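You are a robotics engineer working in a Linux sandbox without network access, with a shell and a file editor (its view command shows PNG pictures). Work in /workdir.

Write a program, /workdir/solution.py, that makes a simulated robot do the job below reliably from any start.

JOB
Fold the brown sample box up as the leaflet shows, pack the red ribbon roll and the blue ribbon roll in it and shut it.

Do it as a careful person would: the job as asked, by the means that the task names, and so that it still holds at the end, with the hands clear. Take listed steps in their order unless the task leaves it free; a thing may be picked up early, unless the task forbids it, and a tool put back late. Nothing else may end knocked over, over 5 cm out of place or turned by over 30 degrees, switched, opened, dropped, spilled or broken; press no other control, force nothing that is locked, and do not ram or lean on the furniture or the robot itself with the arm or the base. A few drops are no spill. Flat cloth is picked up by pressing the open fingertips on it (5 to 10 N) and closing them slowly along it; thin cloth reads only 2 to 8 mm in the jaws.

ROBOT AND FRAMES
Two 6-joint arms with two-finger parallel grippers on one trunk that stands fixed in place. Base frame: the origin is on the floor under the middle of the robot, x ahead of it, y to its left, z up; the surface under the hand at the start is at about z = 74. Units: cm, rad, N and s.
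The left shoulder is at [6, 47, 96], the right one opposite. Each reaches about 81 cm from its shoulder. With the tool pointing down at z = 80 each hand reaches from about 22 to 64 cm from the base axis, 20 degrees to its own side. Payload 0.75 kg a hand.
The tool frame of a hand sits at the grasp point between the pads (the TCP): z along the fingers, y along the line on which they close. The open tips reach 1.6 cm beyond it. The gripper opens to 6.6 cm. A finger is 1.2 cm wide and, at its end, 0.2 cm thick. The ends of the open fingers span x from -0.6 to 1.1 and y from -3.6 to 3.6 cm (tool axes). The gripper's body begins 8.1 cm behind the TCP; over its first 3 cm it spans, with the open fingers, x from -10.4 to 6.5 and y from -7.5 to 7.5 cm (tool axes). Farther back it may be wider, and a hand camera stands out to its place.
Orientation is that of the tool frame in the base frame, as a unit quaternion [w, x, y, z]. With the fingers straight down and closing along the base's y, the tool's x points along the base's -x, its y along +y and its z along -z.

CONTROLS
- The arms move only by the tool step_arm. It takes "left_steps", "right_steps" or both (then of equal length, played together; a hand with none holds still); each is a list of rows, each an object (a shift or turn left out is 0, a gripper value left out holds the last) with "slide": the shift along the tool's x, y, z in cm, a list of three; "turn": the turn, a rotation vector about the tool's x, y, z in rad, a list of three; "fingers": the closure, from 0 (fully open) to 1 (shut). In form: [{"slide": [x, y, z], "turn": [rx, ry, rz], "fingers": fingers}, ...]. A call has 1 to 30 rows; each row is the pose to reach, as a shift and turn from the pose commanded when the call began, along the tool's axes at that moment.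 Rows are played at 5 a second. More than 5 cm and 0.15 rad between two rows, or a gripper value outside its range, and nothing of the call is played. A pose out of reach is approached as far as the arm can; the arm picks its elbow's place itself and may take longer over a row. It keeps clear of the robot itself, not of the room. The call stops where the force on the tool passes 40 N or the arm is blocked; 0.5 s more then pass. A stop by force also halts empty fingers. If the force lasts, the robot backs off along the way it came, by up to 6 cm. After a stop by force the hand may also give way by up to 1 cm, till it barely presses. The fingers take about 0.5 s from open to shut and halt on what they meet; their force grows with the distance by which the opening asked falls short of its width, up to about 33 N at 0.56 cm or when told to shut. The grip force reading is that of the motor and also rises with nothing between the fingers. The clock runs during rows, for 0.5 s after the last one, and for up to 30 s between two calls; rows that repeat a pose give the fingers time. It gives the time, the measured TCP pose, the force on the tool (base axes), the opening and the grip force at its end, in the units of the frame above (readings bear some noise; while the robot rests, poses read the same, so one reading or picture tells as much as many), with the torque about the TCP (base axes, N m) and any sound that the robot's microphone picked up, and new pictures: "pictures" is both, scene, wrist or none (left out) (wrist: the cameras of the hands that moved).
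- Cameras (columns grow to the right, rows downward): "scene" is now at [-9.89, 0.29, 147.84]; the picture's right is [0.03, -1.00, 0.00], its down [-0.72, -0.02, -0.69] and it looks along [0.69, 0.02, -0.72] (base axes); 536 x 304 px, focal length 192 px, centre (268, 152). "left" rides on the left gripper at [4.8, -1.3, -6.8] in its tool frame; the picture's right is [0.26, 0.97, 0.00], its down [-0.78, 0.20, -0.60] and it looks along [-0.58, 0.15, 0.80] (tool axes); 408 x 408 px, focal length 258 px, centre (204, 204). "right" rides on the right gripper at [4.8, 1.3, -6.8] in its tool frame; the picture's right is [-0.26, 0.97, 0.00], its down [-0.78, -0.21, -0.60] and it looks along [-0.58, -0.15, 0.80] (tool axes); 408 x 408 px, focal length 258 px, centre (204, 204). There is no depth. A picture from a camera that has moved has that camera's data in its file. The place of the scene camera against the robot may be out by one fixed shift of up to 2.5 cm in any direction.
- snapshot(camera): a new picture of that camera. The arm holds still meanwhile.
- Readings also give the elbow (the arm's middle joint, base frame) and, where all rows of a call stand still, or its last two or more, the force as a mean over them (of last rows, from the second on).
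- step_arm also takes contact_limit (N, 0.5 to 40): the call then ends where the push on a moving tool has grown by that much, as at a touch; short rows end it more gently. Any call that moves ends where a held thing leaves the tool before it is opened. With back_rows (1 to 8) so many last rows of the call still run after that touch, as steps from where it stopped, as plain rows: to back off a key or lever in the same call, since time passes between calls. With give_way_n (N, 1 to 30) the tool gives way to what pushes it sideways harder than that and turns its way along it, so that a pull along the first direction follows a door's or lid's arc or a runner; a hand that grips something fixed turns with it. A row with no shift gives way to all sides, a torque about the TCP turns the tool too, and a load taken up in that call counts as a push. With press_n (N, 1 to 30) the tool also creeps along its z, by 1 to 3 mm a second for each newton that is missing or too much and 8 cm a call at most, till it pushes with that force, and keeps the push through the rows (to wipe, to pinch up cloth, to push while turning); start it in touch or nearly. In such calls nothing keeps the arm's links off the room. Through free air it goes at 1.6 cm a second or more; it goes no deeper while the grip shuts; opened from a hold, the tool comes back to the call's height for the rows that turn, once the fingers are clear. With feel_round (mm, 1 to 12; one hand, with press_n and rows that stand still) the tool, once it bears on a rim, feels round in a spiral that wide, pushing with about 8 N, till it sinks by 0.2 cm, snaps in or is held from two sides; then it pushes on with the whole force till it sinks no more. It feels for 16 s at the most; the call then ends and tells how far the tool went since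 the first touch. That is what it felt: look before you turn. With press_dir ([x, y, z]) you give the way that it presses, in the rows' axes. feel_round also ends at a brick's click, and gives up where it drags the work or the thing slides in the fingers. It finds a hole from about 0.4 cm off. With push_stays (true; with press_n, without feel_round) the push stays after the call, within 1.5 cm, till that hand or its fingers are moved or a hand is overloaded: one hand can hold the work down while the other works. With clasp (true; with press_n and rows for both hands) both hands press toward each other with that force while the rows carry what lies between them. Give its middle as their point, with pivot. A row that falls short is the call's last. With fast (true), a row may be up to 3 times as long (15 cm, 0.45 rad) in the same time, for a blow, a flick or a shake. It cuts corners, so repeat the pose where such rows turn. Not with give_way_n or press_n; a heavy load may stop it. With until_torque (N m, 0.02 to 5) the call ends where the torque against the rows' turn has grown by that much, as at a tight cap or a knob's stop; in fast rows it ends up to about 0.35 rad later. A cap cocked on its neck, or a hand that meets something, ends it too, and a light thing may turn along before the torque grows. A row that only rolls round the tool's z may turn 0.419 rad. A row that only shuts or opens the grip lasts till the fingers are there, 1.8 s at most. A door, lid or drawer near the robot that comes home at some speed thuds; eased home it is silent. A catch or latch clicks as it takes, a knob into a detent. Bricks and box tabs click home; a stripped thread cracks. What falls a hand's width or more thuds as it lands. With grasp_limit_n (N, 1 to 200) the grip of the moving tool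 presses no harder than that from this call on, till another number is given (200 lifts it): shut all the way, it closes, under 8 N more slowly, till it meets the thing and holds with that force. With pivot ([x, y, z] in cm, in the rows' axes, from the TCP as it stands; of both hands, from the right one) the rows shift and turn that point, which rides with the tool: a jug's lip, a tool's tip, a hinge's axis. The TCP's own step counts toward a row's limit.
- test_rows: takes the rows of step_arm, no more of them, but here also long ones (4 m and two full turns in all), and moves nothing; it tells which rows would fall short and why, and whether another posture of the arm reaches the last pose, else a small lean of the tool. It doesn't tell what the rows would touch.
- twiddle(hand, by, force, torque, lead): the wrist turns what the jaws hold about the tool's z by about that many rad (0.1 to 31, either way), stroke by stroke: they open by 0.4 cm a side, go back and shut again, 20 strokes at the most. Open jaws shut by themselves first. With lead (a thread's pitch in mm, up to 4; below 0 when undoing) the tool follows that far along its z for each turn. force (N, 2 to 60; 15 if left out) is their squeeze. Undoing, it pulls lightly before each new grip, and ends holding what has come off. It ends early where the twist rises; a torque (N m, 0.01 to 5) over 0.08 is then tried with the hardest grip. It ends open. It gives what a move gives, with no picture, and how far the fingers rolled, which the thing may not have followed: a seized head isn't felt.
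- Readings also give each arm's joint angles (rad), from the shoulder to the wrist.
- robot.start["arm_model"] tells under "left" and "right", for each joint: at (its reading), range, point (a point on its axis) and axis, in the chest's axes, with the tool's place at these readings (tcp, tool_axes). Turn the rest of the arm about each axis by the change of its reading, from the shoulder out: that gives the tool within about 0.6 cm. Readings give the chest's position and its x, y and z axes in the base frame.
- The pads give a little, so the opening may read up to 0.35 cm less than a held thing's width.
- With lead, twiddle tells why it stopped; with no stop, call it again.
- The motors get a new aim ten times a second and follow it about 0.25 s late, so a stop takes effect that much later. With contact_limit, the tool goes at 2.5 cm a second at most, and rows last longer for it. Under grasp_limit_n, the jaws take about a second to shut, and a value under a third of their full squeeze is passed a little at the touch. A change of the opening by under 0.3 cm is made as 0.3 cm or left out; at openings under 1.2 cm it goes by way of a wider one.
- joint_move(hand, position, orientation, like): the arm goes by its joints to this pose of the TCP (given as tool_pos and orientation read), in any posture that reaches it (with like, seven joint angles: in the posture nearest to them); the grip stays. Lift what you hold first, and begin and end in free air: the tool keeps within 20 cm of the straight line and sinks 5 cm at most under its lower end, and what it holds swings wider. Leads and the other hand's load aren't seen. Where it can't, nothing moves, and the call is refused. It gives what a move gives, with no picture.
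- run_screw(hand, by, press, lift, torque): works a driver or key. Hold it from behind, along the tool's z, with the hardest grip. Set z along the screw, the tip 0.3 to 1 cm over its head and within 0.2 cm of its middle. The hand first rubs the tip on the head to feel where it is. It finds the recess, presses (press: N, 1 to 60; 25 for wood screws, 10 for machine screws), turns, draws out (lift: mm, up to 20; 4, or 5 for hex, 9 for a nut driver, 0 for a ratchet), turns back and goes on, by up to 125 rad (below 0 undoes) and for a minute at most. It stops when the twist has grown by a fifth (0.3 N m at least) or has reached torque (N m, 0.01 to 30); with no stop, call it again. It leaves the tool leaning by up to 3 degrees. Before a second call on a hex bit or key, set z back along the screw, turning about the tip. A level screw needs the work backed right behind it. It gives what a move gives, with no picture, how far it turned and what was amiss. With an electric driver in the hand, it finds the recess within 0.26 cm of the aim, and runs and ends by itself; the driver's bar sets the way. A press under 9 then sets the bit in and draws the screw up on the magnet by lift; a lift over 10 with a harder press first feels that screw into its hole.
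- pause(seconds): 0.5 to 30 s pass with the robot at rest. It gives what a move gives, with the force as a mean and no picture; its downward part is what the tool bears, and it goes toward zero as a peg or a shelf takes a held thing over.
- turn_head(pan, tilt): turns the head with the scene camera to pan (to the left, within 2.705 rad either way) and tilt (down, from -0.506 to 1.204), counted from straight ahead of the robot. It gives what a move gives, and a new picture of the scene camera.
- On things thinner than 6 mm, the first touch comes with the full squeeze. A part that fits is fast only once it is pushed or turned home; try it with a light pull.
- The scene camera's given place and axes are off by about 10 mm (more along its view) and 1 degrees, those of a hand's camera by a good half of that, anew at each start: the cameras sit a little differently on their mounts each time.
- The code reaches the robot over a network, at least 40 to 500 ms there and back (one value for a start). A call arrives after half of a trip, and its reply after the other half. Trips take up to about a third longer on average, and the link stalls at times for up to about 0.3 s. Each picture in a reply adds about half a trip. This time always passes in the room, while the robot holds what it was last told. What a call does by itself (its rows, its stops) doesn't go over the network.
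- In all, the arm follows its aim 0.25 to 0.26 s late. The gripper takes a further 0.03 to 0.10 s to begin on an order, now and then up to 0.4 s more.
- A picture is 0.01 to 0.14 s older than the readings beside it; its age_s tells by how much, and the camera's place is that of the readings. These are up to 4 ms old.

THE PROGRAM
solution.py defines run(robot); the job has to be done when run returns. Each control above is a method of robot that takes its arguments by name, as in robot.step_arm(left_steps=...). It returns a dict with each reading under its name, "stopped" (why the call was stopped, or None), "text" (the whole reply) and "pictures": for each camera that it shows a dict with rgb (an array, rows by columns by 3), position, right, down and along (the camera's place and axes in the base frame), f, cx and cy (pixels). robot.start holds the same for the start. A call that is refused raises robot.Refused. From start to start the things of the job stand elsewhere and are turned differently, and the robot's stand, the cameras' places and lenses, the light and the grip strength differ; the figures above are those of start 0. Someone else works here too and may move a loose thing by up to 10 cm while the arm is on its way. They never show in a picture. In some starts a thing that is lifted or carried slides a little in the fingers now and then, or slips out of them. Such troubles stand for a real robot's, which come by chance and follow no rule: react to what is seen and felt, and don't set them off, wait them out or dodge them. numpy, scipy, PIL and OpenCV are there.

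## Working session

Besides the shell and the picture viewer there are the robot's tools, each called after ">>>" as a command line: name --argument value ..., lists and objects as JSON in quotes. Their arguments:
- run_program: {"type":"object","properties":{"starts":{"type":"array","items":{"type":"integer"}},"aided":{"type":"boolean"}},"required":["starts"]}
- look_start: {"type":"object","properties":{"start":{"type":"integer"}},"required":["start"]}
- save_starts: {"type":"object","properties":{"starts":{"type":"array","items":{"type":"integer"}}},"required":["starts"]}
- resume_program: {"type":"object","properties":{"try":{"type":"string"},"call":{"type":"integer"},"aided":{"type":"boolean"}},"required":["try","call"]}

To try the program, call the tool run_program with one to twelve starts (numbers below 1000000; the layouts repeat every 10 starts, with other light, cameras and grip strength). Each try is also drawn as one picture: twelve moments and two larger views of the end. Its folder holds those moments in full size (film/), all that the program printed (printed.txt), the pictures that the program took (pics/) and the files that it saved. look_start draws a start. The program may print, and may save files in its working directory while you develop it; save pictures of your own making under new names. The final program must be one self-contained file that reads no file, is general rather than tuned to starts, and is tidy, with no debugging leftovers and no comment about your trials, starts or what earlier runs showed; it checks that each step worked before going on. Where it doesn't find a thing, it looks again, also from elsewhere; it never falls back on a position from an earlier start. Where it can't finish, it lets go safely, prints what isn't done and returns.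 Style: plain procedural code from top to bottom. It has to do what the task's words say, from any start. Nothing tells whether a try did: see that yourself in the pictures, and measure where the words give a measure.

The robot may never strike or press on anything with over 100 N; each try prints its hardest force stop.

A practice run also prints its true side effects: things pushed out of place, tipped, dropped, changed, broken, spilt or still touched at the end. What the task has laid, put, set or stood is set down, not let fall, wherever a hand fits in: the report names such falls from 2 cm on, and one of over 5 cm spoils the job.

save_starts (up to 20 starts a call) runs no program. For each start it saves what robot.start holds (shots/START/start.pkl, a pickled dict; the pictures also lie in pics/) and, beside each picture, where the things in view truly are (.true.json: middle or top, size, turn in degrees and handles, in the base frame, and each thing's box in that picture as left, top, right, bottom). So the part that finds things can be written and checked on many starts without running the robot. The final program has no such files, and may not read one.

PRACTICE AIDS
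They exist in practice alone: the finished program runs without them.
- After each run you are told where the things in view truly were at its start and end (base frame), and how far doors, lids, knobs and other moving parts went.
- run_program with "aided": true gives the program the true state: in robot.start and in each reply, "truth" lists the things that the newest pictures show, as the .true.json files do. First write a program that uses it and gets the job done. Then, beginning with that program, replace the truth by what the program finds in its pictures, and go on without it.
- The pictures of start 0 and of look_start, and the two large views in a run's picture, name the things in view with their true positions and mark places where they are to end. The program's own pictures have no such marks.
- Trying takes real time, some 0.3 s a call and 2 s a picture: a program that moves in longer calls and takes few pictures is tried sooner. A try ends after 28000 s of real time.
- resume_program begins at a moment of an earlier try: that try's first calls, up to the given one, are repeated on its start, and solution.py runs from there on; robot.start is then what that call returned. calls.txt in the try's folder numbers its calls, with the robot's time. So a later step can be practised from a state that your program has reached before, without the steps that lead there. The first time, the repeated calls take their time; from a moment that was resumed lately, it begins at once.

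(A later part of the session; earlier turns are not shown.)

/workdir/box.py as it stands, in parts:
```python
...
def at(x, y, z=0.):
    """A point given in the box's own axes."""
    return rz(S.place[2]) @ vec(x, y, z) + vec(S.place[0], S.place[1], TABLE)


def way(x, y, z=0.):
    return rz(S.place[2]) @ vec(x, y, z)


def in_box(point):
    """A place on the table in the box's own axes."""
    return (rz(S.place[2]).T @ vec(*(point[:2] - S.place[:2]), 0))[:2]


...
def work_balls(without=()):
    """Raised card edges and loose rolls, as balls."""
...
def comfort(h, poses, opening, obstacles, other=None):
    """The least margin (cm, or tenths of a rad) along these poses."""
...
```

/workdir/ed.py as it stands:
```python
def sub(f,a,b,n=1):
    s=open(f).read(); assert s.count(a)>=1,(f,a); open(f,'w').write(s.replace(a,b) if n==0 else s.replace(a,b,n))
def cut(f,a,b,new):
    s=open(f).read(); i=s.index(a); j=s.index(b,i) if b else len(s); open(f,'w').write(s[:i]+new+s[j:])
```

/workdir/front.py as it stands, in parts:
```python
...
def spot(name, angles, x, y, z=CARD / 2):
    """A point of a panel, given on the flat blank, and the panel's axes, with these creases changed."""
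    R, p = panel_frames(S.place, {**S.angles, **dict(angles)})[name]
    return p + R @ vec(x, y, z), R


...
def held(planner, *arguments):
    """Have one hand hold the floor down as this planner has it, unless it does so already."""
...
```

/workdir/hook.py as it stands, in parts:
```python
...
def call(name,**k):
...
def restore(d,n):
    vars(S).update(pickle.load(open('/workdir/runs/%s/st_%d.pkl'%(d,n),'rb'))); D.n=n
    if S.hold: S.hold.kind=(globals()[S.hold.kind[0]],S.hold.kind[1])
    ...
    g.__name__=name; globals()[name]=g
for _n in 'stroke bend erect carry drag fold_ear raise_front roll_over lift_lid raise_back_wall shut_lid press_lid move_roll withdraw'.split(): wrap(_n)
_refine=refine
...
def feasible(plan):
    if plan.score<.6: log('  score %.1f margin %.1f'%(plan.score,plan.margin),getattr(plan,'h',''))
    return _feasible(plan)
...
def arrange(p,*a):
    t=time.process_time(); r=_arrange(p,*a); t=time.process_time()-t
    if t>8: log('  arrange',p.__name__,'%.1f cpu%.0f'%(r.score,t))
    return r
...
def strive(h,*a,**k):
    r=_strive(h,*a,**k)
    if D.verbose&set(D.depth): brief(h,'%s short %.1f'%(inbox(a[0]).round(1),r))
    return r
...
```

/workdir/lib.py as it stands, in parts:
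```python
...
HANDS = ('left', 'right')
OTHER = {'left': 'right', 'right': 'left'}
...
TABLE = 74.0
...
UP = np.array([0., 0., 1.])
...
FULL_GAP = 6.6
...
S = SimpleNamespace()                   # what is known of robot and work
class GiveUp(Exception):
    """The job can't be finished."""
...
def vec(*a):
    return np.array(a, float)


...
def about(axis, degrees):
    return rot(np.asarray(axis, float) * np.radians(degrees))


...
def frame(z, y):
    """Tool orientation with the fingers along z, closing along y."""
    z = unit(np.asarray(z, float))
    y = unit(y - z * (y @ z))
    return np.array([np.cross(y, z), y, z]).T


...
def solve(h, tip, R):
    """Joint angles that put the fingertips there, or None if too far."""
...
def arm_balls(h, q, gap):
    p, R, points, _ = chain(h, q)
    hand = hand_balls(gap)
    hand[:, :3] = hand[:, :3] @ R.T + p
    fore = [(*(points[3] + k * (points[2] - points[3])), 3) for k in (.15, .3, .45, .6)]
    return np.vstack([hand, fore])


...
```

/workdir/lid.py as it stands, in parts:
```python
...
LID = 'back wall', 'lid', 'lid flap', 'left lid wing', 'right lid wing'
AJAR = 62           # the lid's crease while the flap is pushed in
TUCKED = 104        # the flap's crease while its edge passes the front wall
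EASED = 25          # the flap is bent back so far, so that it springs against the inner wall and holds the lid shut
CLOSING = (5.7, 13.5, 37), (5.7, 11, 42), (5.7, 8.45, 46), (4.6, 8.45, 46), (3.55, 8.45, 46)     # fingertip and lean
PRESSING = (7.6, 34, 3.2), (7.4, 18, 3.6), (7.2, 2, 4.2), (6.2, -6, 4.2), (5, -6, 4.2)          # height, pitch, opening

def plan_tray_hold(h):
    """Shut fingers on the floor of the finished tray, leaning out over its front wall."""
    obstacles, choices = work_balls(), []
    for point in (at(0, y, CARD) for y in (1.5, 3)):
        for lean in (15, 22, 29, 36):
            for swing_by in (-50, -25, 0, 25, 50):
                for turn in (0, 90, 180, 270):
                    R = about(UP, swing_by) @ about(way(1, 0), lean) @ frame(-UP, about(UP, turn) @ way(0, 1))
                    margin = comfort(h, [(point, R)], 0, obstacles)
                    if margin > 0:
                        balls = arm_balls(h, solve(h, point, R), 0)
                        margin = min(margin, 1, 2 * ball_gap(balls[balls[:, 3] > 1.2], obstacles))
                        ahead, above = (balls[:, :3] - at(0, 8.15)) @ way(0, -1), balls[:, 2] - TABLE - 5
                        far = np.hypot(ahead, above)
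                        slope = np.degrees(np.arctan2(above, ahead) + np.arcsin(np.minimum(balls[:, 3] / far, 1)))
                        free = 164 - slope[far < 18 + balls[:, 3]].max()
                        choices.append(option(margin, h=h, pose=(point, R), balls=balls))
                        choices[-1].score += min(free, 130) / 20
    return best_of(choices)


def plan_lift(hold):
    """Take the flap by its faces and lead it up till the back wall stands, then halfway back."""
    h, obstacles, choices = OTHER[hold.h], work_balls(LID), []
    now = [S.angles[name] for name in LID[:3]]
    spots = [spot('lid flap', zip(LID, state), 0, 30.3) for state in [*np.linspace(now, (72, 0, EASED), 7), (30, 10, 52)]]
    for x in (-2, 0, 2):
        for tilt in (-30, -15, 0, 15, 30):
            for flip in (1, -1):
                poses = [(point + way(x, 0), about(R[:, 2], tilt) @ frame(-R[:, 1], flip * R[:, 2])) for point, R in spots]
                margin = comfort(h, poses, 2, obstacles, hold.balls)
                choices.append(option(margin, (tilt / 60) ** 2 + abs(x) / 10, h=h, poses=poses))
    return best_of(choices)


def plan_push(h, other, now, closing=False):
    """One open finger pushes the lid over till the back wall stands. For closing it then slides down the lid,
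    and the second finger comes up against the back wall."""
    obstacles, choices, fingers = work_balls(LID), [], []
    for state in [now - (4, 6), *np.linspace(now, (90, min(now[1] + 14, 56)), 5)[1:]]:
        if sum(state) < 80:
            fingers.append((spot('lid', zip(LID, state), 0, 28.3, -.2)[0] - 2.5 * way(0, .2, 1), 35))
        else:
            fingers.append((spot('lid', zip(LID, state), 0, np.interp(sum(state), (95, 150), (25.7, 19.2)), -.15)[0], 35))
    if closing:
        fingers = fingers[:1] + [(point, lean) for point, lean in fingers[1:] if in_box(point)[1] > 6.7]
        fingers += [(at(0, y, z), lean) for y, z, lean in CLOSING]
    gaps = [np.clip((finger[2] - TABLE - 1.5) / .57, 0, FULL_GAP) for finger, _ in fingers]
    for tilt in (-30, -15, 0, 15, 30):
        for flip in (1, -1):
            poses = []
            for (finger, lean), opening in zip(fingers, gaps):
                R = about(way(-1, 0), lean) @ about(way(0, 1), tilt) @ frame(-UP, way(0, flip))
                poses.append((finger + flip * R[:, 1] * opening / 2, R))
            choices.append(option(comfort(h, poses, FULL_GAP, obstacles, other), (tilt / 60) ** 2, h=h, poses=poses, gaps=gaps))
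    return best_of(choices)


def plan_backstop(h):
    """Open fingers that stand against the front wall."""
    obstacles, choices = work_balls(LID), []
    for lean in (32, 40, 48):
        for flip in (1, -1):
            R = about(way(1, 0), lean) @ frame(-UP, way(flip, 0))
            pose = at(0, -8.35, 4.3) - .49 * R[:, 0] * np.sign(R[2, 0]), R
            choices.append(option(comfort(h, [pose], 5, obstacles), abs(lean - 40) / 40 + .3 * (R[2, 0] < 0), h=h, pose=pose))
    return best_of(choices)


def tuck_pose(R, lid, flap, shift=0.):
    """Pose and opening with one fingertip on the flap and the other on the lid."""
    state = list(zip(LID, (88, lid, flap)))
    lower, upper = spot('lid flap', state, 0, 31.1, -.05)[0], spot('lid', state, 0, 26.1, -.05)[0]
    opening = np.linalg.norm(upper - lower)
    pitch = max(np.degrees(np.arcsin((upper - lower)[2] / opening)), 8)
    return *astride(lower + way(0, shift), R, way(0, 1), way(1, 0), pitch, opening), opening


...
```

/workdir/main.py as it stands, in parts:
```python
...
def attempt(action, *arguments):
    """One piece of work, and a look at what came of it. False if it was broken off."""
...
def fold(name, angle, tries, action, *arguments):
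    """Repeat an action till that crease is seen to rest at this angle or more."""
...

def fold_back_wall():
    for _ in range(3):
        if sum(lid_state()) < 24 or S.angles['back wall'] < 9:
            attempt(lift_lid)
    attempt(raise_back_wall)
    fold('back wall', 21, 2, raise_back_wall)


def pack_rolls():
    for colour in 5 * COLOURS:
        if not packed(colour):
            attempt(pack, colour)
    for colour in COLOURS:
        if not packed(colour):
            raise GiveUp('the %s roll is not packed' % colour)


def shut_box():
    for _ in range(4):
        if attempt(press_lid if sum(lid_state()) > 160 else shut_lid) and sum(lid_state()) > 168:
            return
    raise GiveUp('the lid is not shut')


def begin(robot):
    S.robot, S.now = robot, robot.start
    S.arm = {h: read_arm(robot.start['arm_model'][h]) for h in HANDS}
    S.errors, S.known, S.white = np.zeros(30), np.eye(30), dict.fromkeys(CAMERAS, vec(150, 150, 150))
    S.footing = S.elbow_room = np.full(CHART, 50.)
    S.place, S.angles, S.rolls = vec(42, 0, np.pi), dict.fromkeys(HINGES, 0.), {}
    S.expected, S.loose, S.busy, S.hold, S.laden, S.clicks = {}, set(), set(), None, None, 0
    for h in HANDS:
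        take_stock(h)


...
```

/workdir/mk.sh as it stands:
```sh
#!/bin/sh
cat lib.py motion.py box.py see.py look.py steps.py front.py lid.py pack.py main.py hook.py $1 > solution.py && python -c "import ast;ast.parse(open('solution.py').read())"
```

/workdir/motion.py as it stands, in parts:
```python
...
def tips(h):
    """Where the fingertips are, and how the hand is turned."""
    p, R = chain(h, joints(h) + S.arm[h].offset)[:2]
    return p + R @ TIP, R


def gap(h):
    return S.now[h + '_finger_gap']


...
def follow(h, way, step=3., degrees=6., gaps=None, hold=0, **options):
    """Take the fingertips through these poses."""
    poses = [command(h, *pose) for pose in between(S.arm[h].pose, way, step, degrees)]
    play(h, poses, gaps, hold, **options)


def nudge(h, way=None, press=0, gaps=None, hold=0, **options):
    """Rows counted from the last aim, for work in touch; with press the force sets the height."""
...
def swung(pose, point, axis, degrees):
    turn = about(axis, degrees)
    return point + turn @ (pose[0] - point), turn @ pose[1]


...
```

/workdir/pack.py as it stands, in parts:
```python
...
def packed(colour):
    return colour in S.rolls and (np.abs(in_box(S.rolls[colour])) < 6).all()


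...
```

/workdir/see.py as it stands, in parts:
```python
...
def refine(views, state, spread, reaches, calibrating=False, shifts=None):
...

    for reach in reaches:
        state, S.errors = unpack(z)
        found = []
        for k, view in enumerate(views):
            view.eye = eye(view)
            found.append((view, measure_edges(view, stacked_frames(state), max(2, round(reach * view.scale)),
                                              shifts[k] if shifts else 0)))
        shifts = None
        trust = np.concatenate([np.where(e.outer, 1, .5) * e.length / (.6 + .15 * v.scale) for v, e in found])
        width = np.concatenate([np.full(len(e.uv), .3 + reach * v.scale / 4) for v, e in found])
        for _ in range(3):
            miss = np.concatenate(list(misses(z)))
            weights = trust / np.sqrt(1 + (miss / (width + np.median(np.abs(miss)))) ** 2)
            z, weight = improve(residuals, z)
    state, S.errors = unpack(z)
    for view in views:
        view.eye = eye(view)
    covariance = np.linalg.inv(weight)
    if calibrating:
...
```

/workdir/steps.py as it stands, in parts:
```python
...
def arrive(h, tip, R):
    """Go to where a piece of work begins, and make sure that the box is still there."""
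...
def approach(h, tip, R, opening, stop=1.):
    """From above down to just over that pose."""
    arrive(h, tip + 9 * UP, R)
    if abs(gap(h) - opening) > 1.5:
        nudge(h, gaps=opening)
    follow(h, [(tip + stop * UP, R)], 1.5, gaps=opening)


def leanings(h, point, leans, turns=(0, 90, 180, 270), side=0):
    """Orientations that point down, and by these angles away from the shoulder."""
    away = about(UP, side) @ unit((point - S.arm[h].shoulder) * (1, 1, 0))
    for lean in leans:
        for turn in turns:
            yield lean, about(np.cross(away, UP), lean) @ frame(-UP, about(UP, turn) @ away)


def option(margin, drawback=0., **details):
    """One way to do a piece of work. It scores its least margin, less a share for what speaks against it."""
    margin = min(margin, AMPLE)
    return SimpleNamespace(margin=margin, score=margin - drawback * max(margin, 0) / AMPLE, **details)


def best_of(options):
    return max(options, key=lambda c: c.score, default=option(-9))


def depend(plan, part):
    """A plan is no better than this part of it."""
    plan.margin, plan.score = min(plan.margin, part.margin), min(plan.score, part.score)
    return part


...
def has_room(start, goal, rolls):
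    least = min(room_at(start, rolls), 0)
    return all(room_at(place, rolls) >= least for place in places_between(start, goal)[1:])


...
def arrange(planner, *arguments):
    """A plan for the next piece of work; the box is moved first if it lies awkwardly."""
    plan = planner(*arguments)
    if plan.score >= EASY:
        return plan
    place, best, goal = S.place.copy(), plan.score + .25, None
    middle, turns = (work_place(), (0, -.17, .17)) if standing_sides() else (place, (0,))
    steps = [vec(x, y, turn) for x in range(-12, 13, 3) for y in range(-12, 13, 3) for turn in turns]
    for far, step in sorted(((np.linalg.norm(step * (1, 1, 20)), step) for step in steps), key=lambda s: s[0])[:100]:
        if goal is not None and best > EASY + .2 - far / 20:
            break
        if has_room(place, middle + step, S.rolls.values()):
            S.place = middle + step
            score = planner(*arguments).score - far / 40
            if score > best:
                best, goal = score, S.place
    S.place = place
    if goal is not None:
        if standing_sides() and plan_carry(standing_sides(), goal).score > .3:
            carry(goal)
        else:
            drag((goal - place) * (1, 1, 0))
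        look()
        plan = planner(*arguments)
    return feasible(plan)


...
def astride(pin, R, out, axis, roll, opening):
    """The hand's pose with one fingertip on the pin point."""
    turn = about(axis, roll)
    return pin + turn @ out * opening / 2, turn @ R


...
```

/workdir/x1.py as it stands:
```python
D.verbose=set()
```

```bash
cd /workdir && cat > /tmp/p.py <<'E'
import sys; sys.path.insert(0,'/workdir')
from ed import *
cut('lid.py','CLOSING = ','def plan_tray_hold','''# The upper fingertip's way behind the lid (y, z) with the hand's lean; the lower one comes up against the back wall.
CLOSING = (11.2, 11.3, 68), (8.6, 10.3, 70), (7.1, 10.4, 70), (6, 10.4, 70), (4.7, 9.6, 58), (3.55, 8.45, 46)
TUCKING = (42, 25), (52, 35), (AJAR - 2, 50), (AJAR, 65), (AJAR, 80), (AJAR, 93)        # creases of lid and flap


''')
sub('lid.py',"[*np.linspace(now, (72, 0, EASED), 7), (30, 10, 52)]]","[*np.linspace(now, (92, 0, EASED), 9), (36, 12, 52)]]")
sub('lid.py',"""    spots = [spot('lid flap', zip(LID, state), 0, 30.3) for state in [*np.linspace(now, (92, 0, EASED), 9), (36, 12, 52)]]
""","""    states = [*np.linspace(now, (92, 0, EASED), 9), (64, 6, 40), (36, 12, 52)]
    spots = [spot('lid flap', zip(LID, state), 0, 30.3) for state in states]
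""")
cut('lid.py','def plan_push','def plan_backstop','''def plan_push(h, other, now):
    """One finger lifts the lid upright, then the other stands the back wall up, and only then the lid is tipped
    forward: if it came down before, its wings would land on the back ears."""
    obstacles, choices = work_balls(LID), []
    states = [now - (4, 6)] + [state for state in np.linspace(now, (50, 30), 3)[1:] if sum(now) < 75]
    fingers = [(spot('lid', zip(LID, state), 0, 24.3 if sum(state) < 85 else 20.5, -.15)[0], 63) for state in states]
    fingers += [(at(0, y, z), lean) for y, z, lean in CLOSING if y < in_box(fingers[-1][0])[1] or y < 7]
    gaps = [np.clip((finger[2] - TABLE - 2) / .9, 0, FULL_GAP) for finger, _ in fingers]
    for tilt in (-30, -15, 0, 15, 30):
        for flip in (1, -1):
            poses = []
            for (finger, lean), opening in zip(fingers, gaps):
                R = about(way(-1, 0), lean) @ about(way(0, 1), tilt) @ frame(-UP, way(0, flip))
                poses.append((finger + flip * R[:, 1] * opening / 2, R))
            margin = comfort(h, [(poses[0][0] + way(0, 7, 8), poses[0][1])] + poses, FULL_GAP, obstacles, other)
            choices.append(option(margin, (tilt / 60) ** 2, h=h, poses=poses, gaps=gaps))
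    return best_of(choices)


''')
cut('lid.py','def tuck_pose',None,'''def tuck_pose(plan, lid, flap, shift=0.):
    """Pose and opening with one fingertip on the flap and the other on the lid."""
    state = list(zip(LID, (88, lid, flap)))
    lower, upper = spot('lid flap', state, 0, 31.1, -.05)[0], spot('lid', state, 0, 26.1, -.05)[0]
    opening = np.linalg.norm(upper - lower)
    pitch = np.clip(np.degrees(np.arcsin((upper - lower)[2] / opening)), plan.least_pitch, 47)
    return *astride(lower + way(0, shift), plan.R, way(0, 1), way(1, 0), pitch, opening), opening


def plan_tuck(h, other):
    obstacles, choices = work_balls(LID), []
    for tilt in (-30, -15, 0, 15, 30):
        for flip in (1, -1):
            for pitch in (8, 20):
                grip = SimpleNamespace(R=about(way(0, 1), tilt) @ frame(-UP, way(0, flip)), least_pitch=pitch)
                poses = [tuck_pose(grip, *state)[:2] for state in TUCKING[::2] + ((AJAR, TUCKED), (80, TUCKED))]
                margin = comfort(h, [(poses[0][0] + UP, poses[0][1])] + poses[1:], 4, obstacles, other)
                choices.append(option(margin, (tilt / 50) ** 2 + pitch / 80, **vars(grip)))
    return best_of(choices)


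def lid_state():
    return vec(S.angles['back wall'], S.angles['lid'])


def plan_shut(now, hands=HANDS):
    """One of these hands works at the front of the box, the other behind it."""
    choices = [plan_backstop(h) for h in hands]
    for h, stop in zip(hands, choices):
        if stop.margin > -1:
            stop.close = depend(stop, plan_push(OTHER[h], arm_balls(h, solve(h, *stop.pose), 5), now))
        if stop.margin > -1:
            rear = arm_balls(OTHER[h], solve(OTHER[h], *stop.close.poses[-1]), FULL_GAP)
            stop.tuck = depend(stop, plan_tuck(h, rear))
    return best_of(choices)


def plan_lid():
    """A hold for raising the back wall, at a place where the lid can later be shut too."""
    choices = []
    for h in HANDS:
        hold = plan_tray_hold(h)
        hold.score = 2 * hold.margin
        if hold.margin > 0:
            depend(hold, plan_lift(hold))
            depend(hold, plan_shut(vec(27, 17), [h]))
        choices.append(hold)
    return best_of(choices)


def lift_lid():
    plan = feasible(plan_lift(held(plan_lid)))
    h, (tip, R) = plan.h, plan.poses[0]
    arrive(h, tip - 9 * R[:, 2], R)
    S.expected = {'back wall': 27, 'lid': 16, 'lid flap': 48}
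    follow(h, [(tip - 4 * R[:, 2], R), (tip, R)], 1.5, gaps=4.5)
    nudge(h, gaps=0, hold=4, grasp_limit_n=200)
    for pose in plan.poses[1:-2]:
        strive(h, *pose, 0, 1, 1.5)
    follow(h, plan.poses[-2:], 1.5)
    nudge(h, gaps=FULL_GAP, hold=2)
    tip, R = plan.poses[-1]
    follow(h, [(tip - 7 * R[:, 2], R)], 1.5)


def push_lid(plan):
    h, (tip, R) = plan.h, plan.poses[0]
    arrive(h, tip + way(0, 7, 8), R)
    follow(h, [(tip + way(0, 4.5), R), (tip, R)], 1.5, gaps=plan.gaps[0])
    for k in range(1, len(plan.poses)):
        if strive(h, *plan.poses[k], plan.gaps[k], 2, 1.5) > 1.3:       # it has jammed
            follow(h, plan.poses[k - 1::-1], 1.5)
            raise Upset


def tuck_lid():
    """One hand closes the lid most of the way and backs the box. The other pushes the flap in with one finger
    while its second finger brings the lid down."""
    plan = arrange(plan_shut, lid_state())
    h, rear, (tip, R) = plan.h, plan.close.h, plan.pose
    arrive(h, tip + way(0, -3, 9), R)
    follow(h, [(tip + way(0, -2), R), (tip, R)], 1.5, gaps=5)
    S.busy, S.expected = {h}, {'back wall': 87, 'lid': 82, 'lid flap': 92}
    push_lid(plan.close)
    follow(h, [(tip + way(0, -3), R), (tip + way(0, -7, 4), R)], 1.5)

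    def tuck(lid, flap, further=0.):
        """How far the hand ends above its aim. The rear finger tells where the back wall is."""
        point, turned = tips(rear)
        slack = (point - at(0, 8.3)) @ way(0, 1) + abs(turned[:, 1] @ way(0, 1)) * gap(rear) / 2
        point, turned, opening = tuck_pose(plan.tuck, lid, flap, slack + further)
        strive(h, point, turned, opening, 3, 3)
        if gap(h) > opening + .7:       # the flap's edge has slipped in between the jaws
            raise Upset
        return (tips(h)[0] - point)[2]

    tip, R, width = tuck_pose(plan.tuck, *TUCKING[0])
    follow(h, [(tip + way(0, -11, 2), R), (tip + UP, R)], 1.5, gaps=width)
    for state in TUCKING:
        tuck(*state)
    for further in (0, .35, .7, 1.05):
        if [tuck(lid, TUCKED, further) for lid in (AJAR + 4, 73, 80)][-1] < .6:
            break
    else:
        raise Upset
    tip, R = S.arm[h].pose
    grip = swung((tip, R), tip + abs(R[:, 1] @ way(0, 1)) * way(0, 1.6) + abs(R[2, 1]) * 1.6 * UP, way(1, 0), -22)
    follow(h, [(grip[0] - .4 * UP, grip[1])], .6, 4, hold=1)
    follow(h, [(grip[0] + way(0, -2, 4), grip[1]), (grip[0] + way(0, -5, 9), grip[1])], 1)
    tip, R = tips(rear)
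    follow(rear, [(tip + way(0, 2, 3), R), (tip + way(0, 6, 9), R)], 1)
    S.busy = set()


def plan_press():
    point, obstacles, choices = at(0, -4.4, 5), work_balls(LID), []
    for h in HANDS:
        for lean, R in leanings(h, point, (0, 15, 30)):
            choices.append(option(comfort(h, [(point + 9 * UP, R), (point, R)], 0, obstacles), lean / 60, h=h, pose=(point, R)))
    return best_of(choices)


def press_lid():
    """Press the lid down level with the walls, let go, and give it time to spring open if it will."""
    plan = feasible(plan_press())
    h, (tip, R) = plan.h, plan.pose
    approach(h, tip, R, 0, stop=4)
    S.expected = {'back wall': 88, 'lid': 93, 'lid flap': 86}
    for height in (2.5, 1.2, 0):
        strive(h, tip + height * UP, R, 0, 2, 2)
    if tips(h)[0][2] > tip[2] + .5:
        raise Upset
    follow(h, [(tip + 3 * UP, R), (tip + 9 * UP, R)], 1)
    call('pause', seconds=8)
''')
cut('main.py','def fold_back_wall','def pack_rolls','''def fold_back_wall():
    attempt(lift_lid)
    fold('back wall', 18, 2, lift_lid)
    attempt(let_up)


''')
cut('main.py','def shut_box','def begin','''def shut_box():
    for _ in range(4):
        if sum(lid_state()) < 150:
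            attempt(tuck_lid)
        if sum(lid_state()) >= 150 and attempt(press_lid) and sum(lid_state()) > 168:
            return
    raise GiveUp('the lid is not shut')


''')
sub('hook.py',"lift_lid raise_back_wall shut_lid press_lid","lift_lid tuck_lid press_lid")
sub('steps.py',"has_room(place, middle + step, S.rolls.values())","has_room(place, middle + step, loose)")
sub('steps.py',"    place, best, goal = S.place.copy(), plan.score + .25, None\n","    place, best, goal = S.place.copy(), plan.score + .25, None\n    loose = [centre for colour, centre in S.rolls.items() if not packed(colour)]\n")
sub('see.py',"        shifts = None\n","        shifts = None\n        if not any(len(edges.uv) for _, edges in found):\n            return state, np.inf\n")
E
python /tmp/p.py && ./mk.sh x1.py && (for s in 0 1 6 7; do timeout 560 python mock.py $s & done; wait) 2>&1 | tail -30; for s in 0 1 6 7; do grep -A30 "== fold_lid_edges" /tmp/mock$s.txt | cut -c1-100 | tr '\n' ';'; echo; done
```

```text
6 GIVE UP the lid is not shut
0 GIVE UP the lid is not shut
1 GIVE UP the lid is not shut
7 GIVE UP the lid is not shut
620 == fold_lid_edges [40.  -8.   3.1];620 lift_lid;620 carry [40.   -8.    2.97];655 == fold_back_wall [40. -8.  3.];655 move_roll red;675 move_roll blue;696 == pack_rolls [40. -8.  3.];696 tuck_lid;711 UPSET in tuck_lid ['g:2127', 'tuck_lid:1782', 'push_lid:1771'];711 withdraw;717 press_lid;726 UPSET in press_lid ['g:2127', 'press_lid:1830'];726 withdraw;730 press_lid;739 UPSET in press_lid ['g:2127', 'press_lid:1830'];739 withdraw;743 press_lid;752 UPSET in press_lid ['g:2127', 'press_lid:1830'];752 withdraw;756 press_lid;765 UPSET in press_lid ['g:2127', 'press_lid:1830'];765 withdraw;
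584 == fold_lid_edges [40.   0.  -3.1];584 lift_lid;584 carry [40.    0.    3.31];619 == fold_back_wall [40.  0. -3.];619 move_roll red;639 move_roll blue;659 == pack_rolls [40.  0. -3.];659 tuck_lid;667 UPSET in tuck_lid ['g:2127', 'tuck_lid:1782', 'push_lid:1771'];667 withdraw;673 press_lid;682 UPSET in press_lid ['g:2127', 'press_lid:1830'];682 withdraw;686 press_lid;695 UPSET in press_lid ['g:2127', 'press_lid:1830'];695 withdraw;699 press_lid;708 UPSET in press_lid ['g:2127', 'press_lid:1830'];708 withdraw;712 press_lid;721 UPSET in press_lid ['g:2127', 'press_lid:1830'];721 withdraw;
602 == fold_lid_edges [42.  -6.   3.1];602 lift_lid;629 == fold_back_wall [42.  -6.   3.1];629 move_roll red;649 move_roll blue;671 == pack_rolls [42.  -6.   3.1];671 tuck_lid;679 UPSET in tuck_lid ['g:2127', 'tuck_lid:1782', 'push_lid:1771'];679 withdraw;685 press_lid;694 UPSET in press_lid ['g:2127', 'press_lid:1830'];694 withdraw;698 press_lid;707 UPSET in press_lid ['g:2127', 'press_lid:1830'];707 withdraw;711 press_lid;720 UPSET in press_lid ['g:2127', 'press_lid:1830'];720 withdraw;724 press_lid;733 UPSET in press_lid ['g:2127', 'press_lid:1830'];733 withdraw;
582 == fold_lid_edges [37.   0.  -3.1];582 lift_lid;582 carry [40.    0.    3.31];617 == fold_back_wall [40.  0. -3.];617 move_roll red;637 move_roll blue;657 == pack_rolls [40.  0. -3.];657 tuck_lid;665 UPSET in tuck_lid ['g:2127', 'tuck_lid:1782', 'push_lid:1771'];665 withdraw;671 press_lid;680 UPSET in press_lid ['g:2127', 'press_lid:1830'];680 withdraw;684 press_lid;693 UPSET in press_lid ['g:2127', 'press_lid:1830'];693 withdraw;697 press_lid;706 UPSET in press_lid ['g:2127', 'press_lid:1830'];706 withdraw;710 press_lid;719 UPSET in press_lid ['g:2127', 'press_lid:1830'];719 withdraw;
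```

```bash
cd /workdir; ls; wc -l lib.py motion.py box.py see.py look.py steps.py front.py lid.py pack.py main.py hook.py; cat lid.py
```

```text
an.py
ba.py
box.py
cal.py
cs.py
dev.py
dev.txt
dv.py
e1.py
e2.py
e3.py
e4.py
e5.py
e6.py
e7.py
ed.py
fing.py
fm.py
front.py
hook.py
k1.py
lg.py
lg2.py
lib.py
lid.py
look.py
m1.py
m2.py
m3.py
m4.py
m5.py
m6.py
main.py
mk.sh
mock.py
mont.py
motion.py
o1.py
o2.py
o3.py
o4.py
o5.py
o6.py
o7.py
off.py
old
pack.py
pics
rr.py
runs
rv.py
s1.py
s2.py
see.py
shots
sol_study.py
solution.py
st1.txt
st2.txt
start0
steps.py
study.py
t1.py
top.py
top2.py
top3.py
tpl.pkl
tru.py
v
v1.py
v2.py
v3.py
v4.py
v5.py
v6.py
v7.py
v8.py
vw.py
x1.py
x2.py
x3.py
x4.py
x5.py
x6.py
x7.py
  167 lib.py
  183 motion.py
  106 box.py
  280 see.py
  308 look.py
  327 steps.py
  248 front.py
  213 lid.py
  113 pack.py
  129 main.py
  102 hook.py
 2176 total


# ---------------------------------------------------------------- back wall and lid

LID = 'back wall', 'lid', 'lid flap', 'left lid wing', 'right lid wing'
AJAR = 62           # the lid's crease while the flap is pushed in
TUCKED = 104        # the flap's crease while its edge passes the front wall
EASED = 25          # the flap is bent back so far, so that it springs against the inner wall and holds the lid shut
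# The upper fingertip's way behind the lid (y, z) with the hand's lean; the lower one comes up against the back wall.
CLOSING = (11.2, 11.3, 68), (8.6, 10.3, 70), (7.1, 10.4, 70), (6, 10.4, 70), (4.7, 9.6, 58), (3.55, 8.45, 46)
TUCKING = (42, 25), (52, 35), (AJAR - 2, 50), (AJAR, 65), (AJAR, 80), (AJAR, 93)        # creases of lid and flap


def plan_tray_hold(h):
    """Shut fingers on the floor of the finished tray, leaning out over its front wall."""
    obstacles, choices = work_balls(), []
    for point in (at(0, y, CARD) for y in (1.5, 3)):
        for lean in (15, 22, 29, 36):
            for swing_by in (-50, -25, 0, 25, 50):
                for turn in (0, 90, 180, 270):
                    R = about(UP, swing_by) @ about(way(1, 0), lean) @ frame(-UP, about(UP, turn) @ way(0, 1))
                    margin = comfort(h, [(point, R)], 0, obstacles)
                    if margin > 0:
                        balls = arm_balls(h, solve(h, point, R), 0)
                        margin = min(margin, 1, 2 * ball_gap(balls[balls[:, 3] > 1.2], obstacles))
                        ahead, above = (balls[:, :3] - at(0, 8.15)) @ way(0, -1), balls[:, 2] - TABLE - 5
                        far = np.hypot(ahead, above)
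                        slope = np.degrees(np.arctan2(above, ahead) + np.arcsin(np.minimum(balls[:, 3] / far, 1)))
                        free = 164 - slope[far < 18 + balls[:, 3]].max()
                        choices.append(option(margin, h=h, pose=(point, R), balls=balls))
                        choices[-1].score += min(free, 130) / 20
    return best_of(choices)


def plan_lift(hold):
    """Take the flap by its faces and lead it up till the back wall stands, then halfway back."""
    h, obstacles, choices = OTHER[hold.h], work_balls(LID), []
    now = [S.angles[name] for name in LID[:3]]
    states = [*np.linspace(now, (92, 0, EASED), 9), (64, 6, 40), (36, 12, 52)]
    spots = [spot('lid flap', zip(LID, state), 0, 30.3) for state in states]
    for x in (-2, 0, 2):
        for tilt in (-30, -15, 0, 15, 30):
            for flip in (1, -1):
                poses = [(point + way(x, 0), about(R[:, 2], tilt) @ frame(-R[:, 1], flip * R[:, 2])) for point, R in spots]
                margin = comfort(h, poses, 2, obstacles, hold.balls)
                choices.append(option(margin, (tilt / 60) ** 2 + abs(x) / 10, h=h, poses=poses))
    return best_of(choices)


def plan_push(h, other, now):
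    """One finger lifts the lid upright, then the other stands the back wall up, and only then the lid is tipped
    forward: if it came down before, its wings would land on the back ears."""
    obstacles, choices = work_balls(LID), []
    states = [now - (4, 6)] + [state for state in np.linspace(now, (50, 30), 3)[1:] if sum(now) < 75]
    fingers = [(spot('lid', zip(LID, state), 0, 24.3 if sum(state) < 85 else 20.5, -.15)[0], 63) for state in states]
    fingers += [(at(0, y, z), lean) for y, z, lean in CLOSING if y < in_box(fingers[-1][0])[1] or y < 7]
    gaps = [np.clip((finger[2] - TABLE - 2) / .9, 0, FULL_GAP) for finger, _ in fingers]
    for tilt in (-30, -15, 0, 15, 30):
        for flip in (1, -1):
            poses = []
            for (finger, lean), opening in zip(fingers, gaps):
                R = about(way(-1, 0), lean) @ about(way(0, 1), tilt) @ frame(-UP, way(0, flip))
                poses.append((finger + flip * R[:, 1] * opening / 2, R))
            margin = comfort(h, [(poses[0][0] + way(0, 7, 8), poses[0][1])] + poses, FULL_GAP, obstacles, other)
            choices.append(option(margin, (tilt / 60) ** 2, h=h, poses=poses, gaps=gaps))
    return best_of(choices)


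def plan_backstop(h):
    """Open fingers that stand against the front wall."""
    obstacles, choices = work_balls(LID), []
    for lean in (32, 40, 48):
        for flip in (1, -1):
            R = about(way(1, 0), lean) @ frame(-UP, way(flip, 0))
            pose = at(0, -8.35, 4.3) - .49 * R[:, 0] * np.sign(R[2, 0]), R
            choices.append(option(comfort(h, [pose], 5, obstacles), abs(lean - 40) / 40 + .3 * (R[2, 0] < 0), h=h, pose=pose))
    return best_of(choices)


def tuck_pose(plan, lid, flap, shift=0.):
    """Pose and opening with one fingertip on the flap and the other on the lid."""
    state = list(zip(LID, (88, lid, flap)))
    lower, upper = spot('lid flap', state, 0, 31.1, -.05)[0], spot('lid', state, 0, 26.1, -.05)[0]
    opening = np.linalg.norm(upper - lower)
    pitch = np.clip(np.degrees(np.arcsin((upper - lower)[2] / opening)), plan.least_pitch, 47)
    return *astride(lower + way(0, shift), plan.R, way(0, 1), way(1, 0), pitch, opening), opening


def plan_tuck(h, other):
    obstacles, choices = work_balls(LID), []
    for tilt in (-30, -15, 0, 15, 30):
        for flip in (1, -1):
            for pitch in (8, 20):
                grip = SimpleNamespace(R=about(way(0, 1), tilt) @ frame(-UP, way(0, flip)), least_pitch=pitch)
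                poses = [tuck_pose(grip, *state)[:2] for state in TUCKING[::2] + ((AJAR, TUCKED), (80, TUCKED))]
                margin = comfort(h, [(poses[0][0] + UP, poses[0][1])] + poses[1:], 4, obstacles, other)
                choices.append(option(margin, (tilt / 50) ** 2 + pitch / 80, **vars(grip)))
    return best_of(choices)


def lid_state():
    return vec(S.angles['back wall'], S.angles['lid'])


def plan_shut(now, hands=HANDS):
    """One of these hands works at the front of the box, the other behind it."""
    choices = [plan_backstop(h) for h in hands]
    for h, stop in zip(hands, choices):
        if stop.margin > -1:
            stop.close = depend(stop, plan_push(OTHER[h], arm_balls(h, solve(h, *stop.pose), 5), now))
        if stop.margin > -1:
            rear = arm_balls(OTHER[h], solve(OTHER[h], *stop.close.poses[-1]), FULL_GAP)
            stop.tuck = depend(stop, plan_tuck(h, rear))
    return best_of(choices)


def plan_lid():
    """A hold for raising the back wall, at a place where the lid can later be shut too."""
    choices = []
    for h in HANDS:
        hold = plan_tray_hold(h)
        hold.score = 2 * hold.margin
        if hold.margin > 0:
            depend(hold, plan_lift(hold))
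            depend(hold, plan_shut(vec(27, 17), [h]))
        choices.append(hold)
    return best_of(choices)


def lift_lid():
    plan = feasible(plan_lift(held(plan_lid)))
    h, (tip, R) = plan.h, plan.poses[0]
    arrive(h, tip - 9 * R[:, 2], R)
    S.expected = {'back wall': 27, 'lid': 16, 'lid flap': 48}
    follow(h, [(tip - 4 * R[:, 2], R), (tip, R)], 1.5, gaps=4.5)
    nudge(h, gaps=0, hold=4, grasp_limit_n=200)
    for pose in plan.poses[1:-2]:
        strive(h, *pose, 0, 1, 1.5)
    follow(h, plan.poses[-2:], 1.5)
    nudge(h, gaps=FULL_GAP, hold=2)
    tip, R = plan.poses[-1]
    follow(h, [(tip - 7 * R[:, 2], R)], 1.5)


def push_lid(plan):
    h, (tip, R) = plan.h, plan.poses[0]
    arrive(h, tip + way(0, 7, 8), R)
    follow(h, [(tip + way(0, 4.5), R), (tip, R)], 1.5, gaps=plan.gaps[0])
    for k in range(1, len(plan.poses)):
        if strive(h, *plan.poses[k], plan.gaps[k], 2, 1.5) > 1.3:       # it has jammed
            follow(h, plan.poses[k - 1::-1], 1.5)
            raise Upset


def tuck_lid():
    """One hand closes the lid most of the way and backs the box. The other pushes the flap in with one finger
    while its second finger brings the lid down."""
    plan = arrange(plan_shut, lid_state())
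    h, rear, (tip, R) = plan.h, plan.close.h, plan.pose
    arrive(h, tip + way(0, -3, 9), R)
    follow(h, [(tip + way(0, -2), R), (tip, R)], 1.5, gaps=5)
    S.busy, S.expected = {h}, {'back wall': 87, 'lid': 82, 'lid flap': 92}
    push_lid(plan.close)
    follow(h, [(tip + way(0, -3), R), (tip + way(0, -7, 4), R)], 1.5)

    def tuck(lid, flap, further=0.):
        """How far the hand ends above its aim. The rear finger tells where the back wall is."""
        point, turned = tips(rear)
        slack = (point - at(0, 8.3)) @ way(0, 1) + abs(turned[:, 1] @ way(0, 1)) * gap(rear) / 2
        point, turned, opening = tuck_pose(plan.tuck, lid, flap, slack + further)
        strive(h, point, turned, opening, 3, 3)
        if gap(h) > opening + .7:       # the flap's edge has slipped in between the jaws
            raise Upset
        return (tips(h)[0] - point)[2]

    tip, R, width = tuck_pose(plan.tuck, *TUCKING[0])
    follow(h, [(tip + way(0, -11, 2), R), (tip + UP, R)], 1.5, gaps=width)
    for state in TUCKING:
        tuck(*state)
    for further in (0, .35, .7, 1.05):
        if [tuck(lid, TUCKED, further) for lid in (AJAR + 4, 73, 80)][-1] < .6:
            break
    else:
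        raise Upset
    tip, R = S.arm[h].pose
    grip = swung((tip, R), tip + abs(R[:, 1] @ way(0, 1)) * way(0, 1.6) + abs(R[2, 1]) * 1.6 * UP, way(1, 0), -22)
    follow(h, [(grip[0] - .4 * UP, grip[1])], .6, 4, hold=1)
    follow(h, [(grip[0] + way(0, -2, 4), grip[1]), (grip[0] + way(0, -5, 9), grip[1])], 1)
    tip, R = tips(rear)
    follow(rear, [(tip + way(0, 2, 3), R), (tip + way(0, 6, 9), R)], 1)
    S.busy = set()


def plan_press():
    point, obstacles, choices = at(0, -4.4, 5), work_balls(LID), []
    for h in HANDS:
        for lean, R in leanings(h, point, (0, 15, 30)):
            choices.append(option(comfort(h, [(point + 9 * UP, R), (point, R)], 0, obstacles), lean / 60, h=h, pose=(point, R)))
    return best_of(choices)


def press_lid():
    """Press the lid down level with the walls, let go, and give it time to spring open if it will."""
    plan = feasible(plan_press())
    h, (tip, R) = plan.h, plan.pose
    approach(h, tip, R, 0, stop=4)
    S.expected = {'back wall': 88, 'lid': 93, 'lid flap': 86}
    for height in (2.5, 1.2, 0):
        strive(h, tip + height * UP, R, 0, 2, 2)
    if tips(h)[0][2] > tip[2] + .5:
        raise Upset
    follow(h, [(tip + 3 * UP, R), (tip + 9 * UP, R)], 1)
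    call('pause', seconds=8)
```

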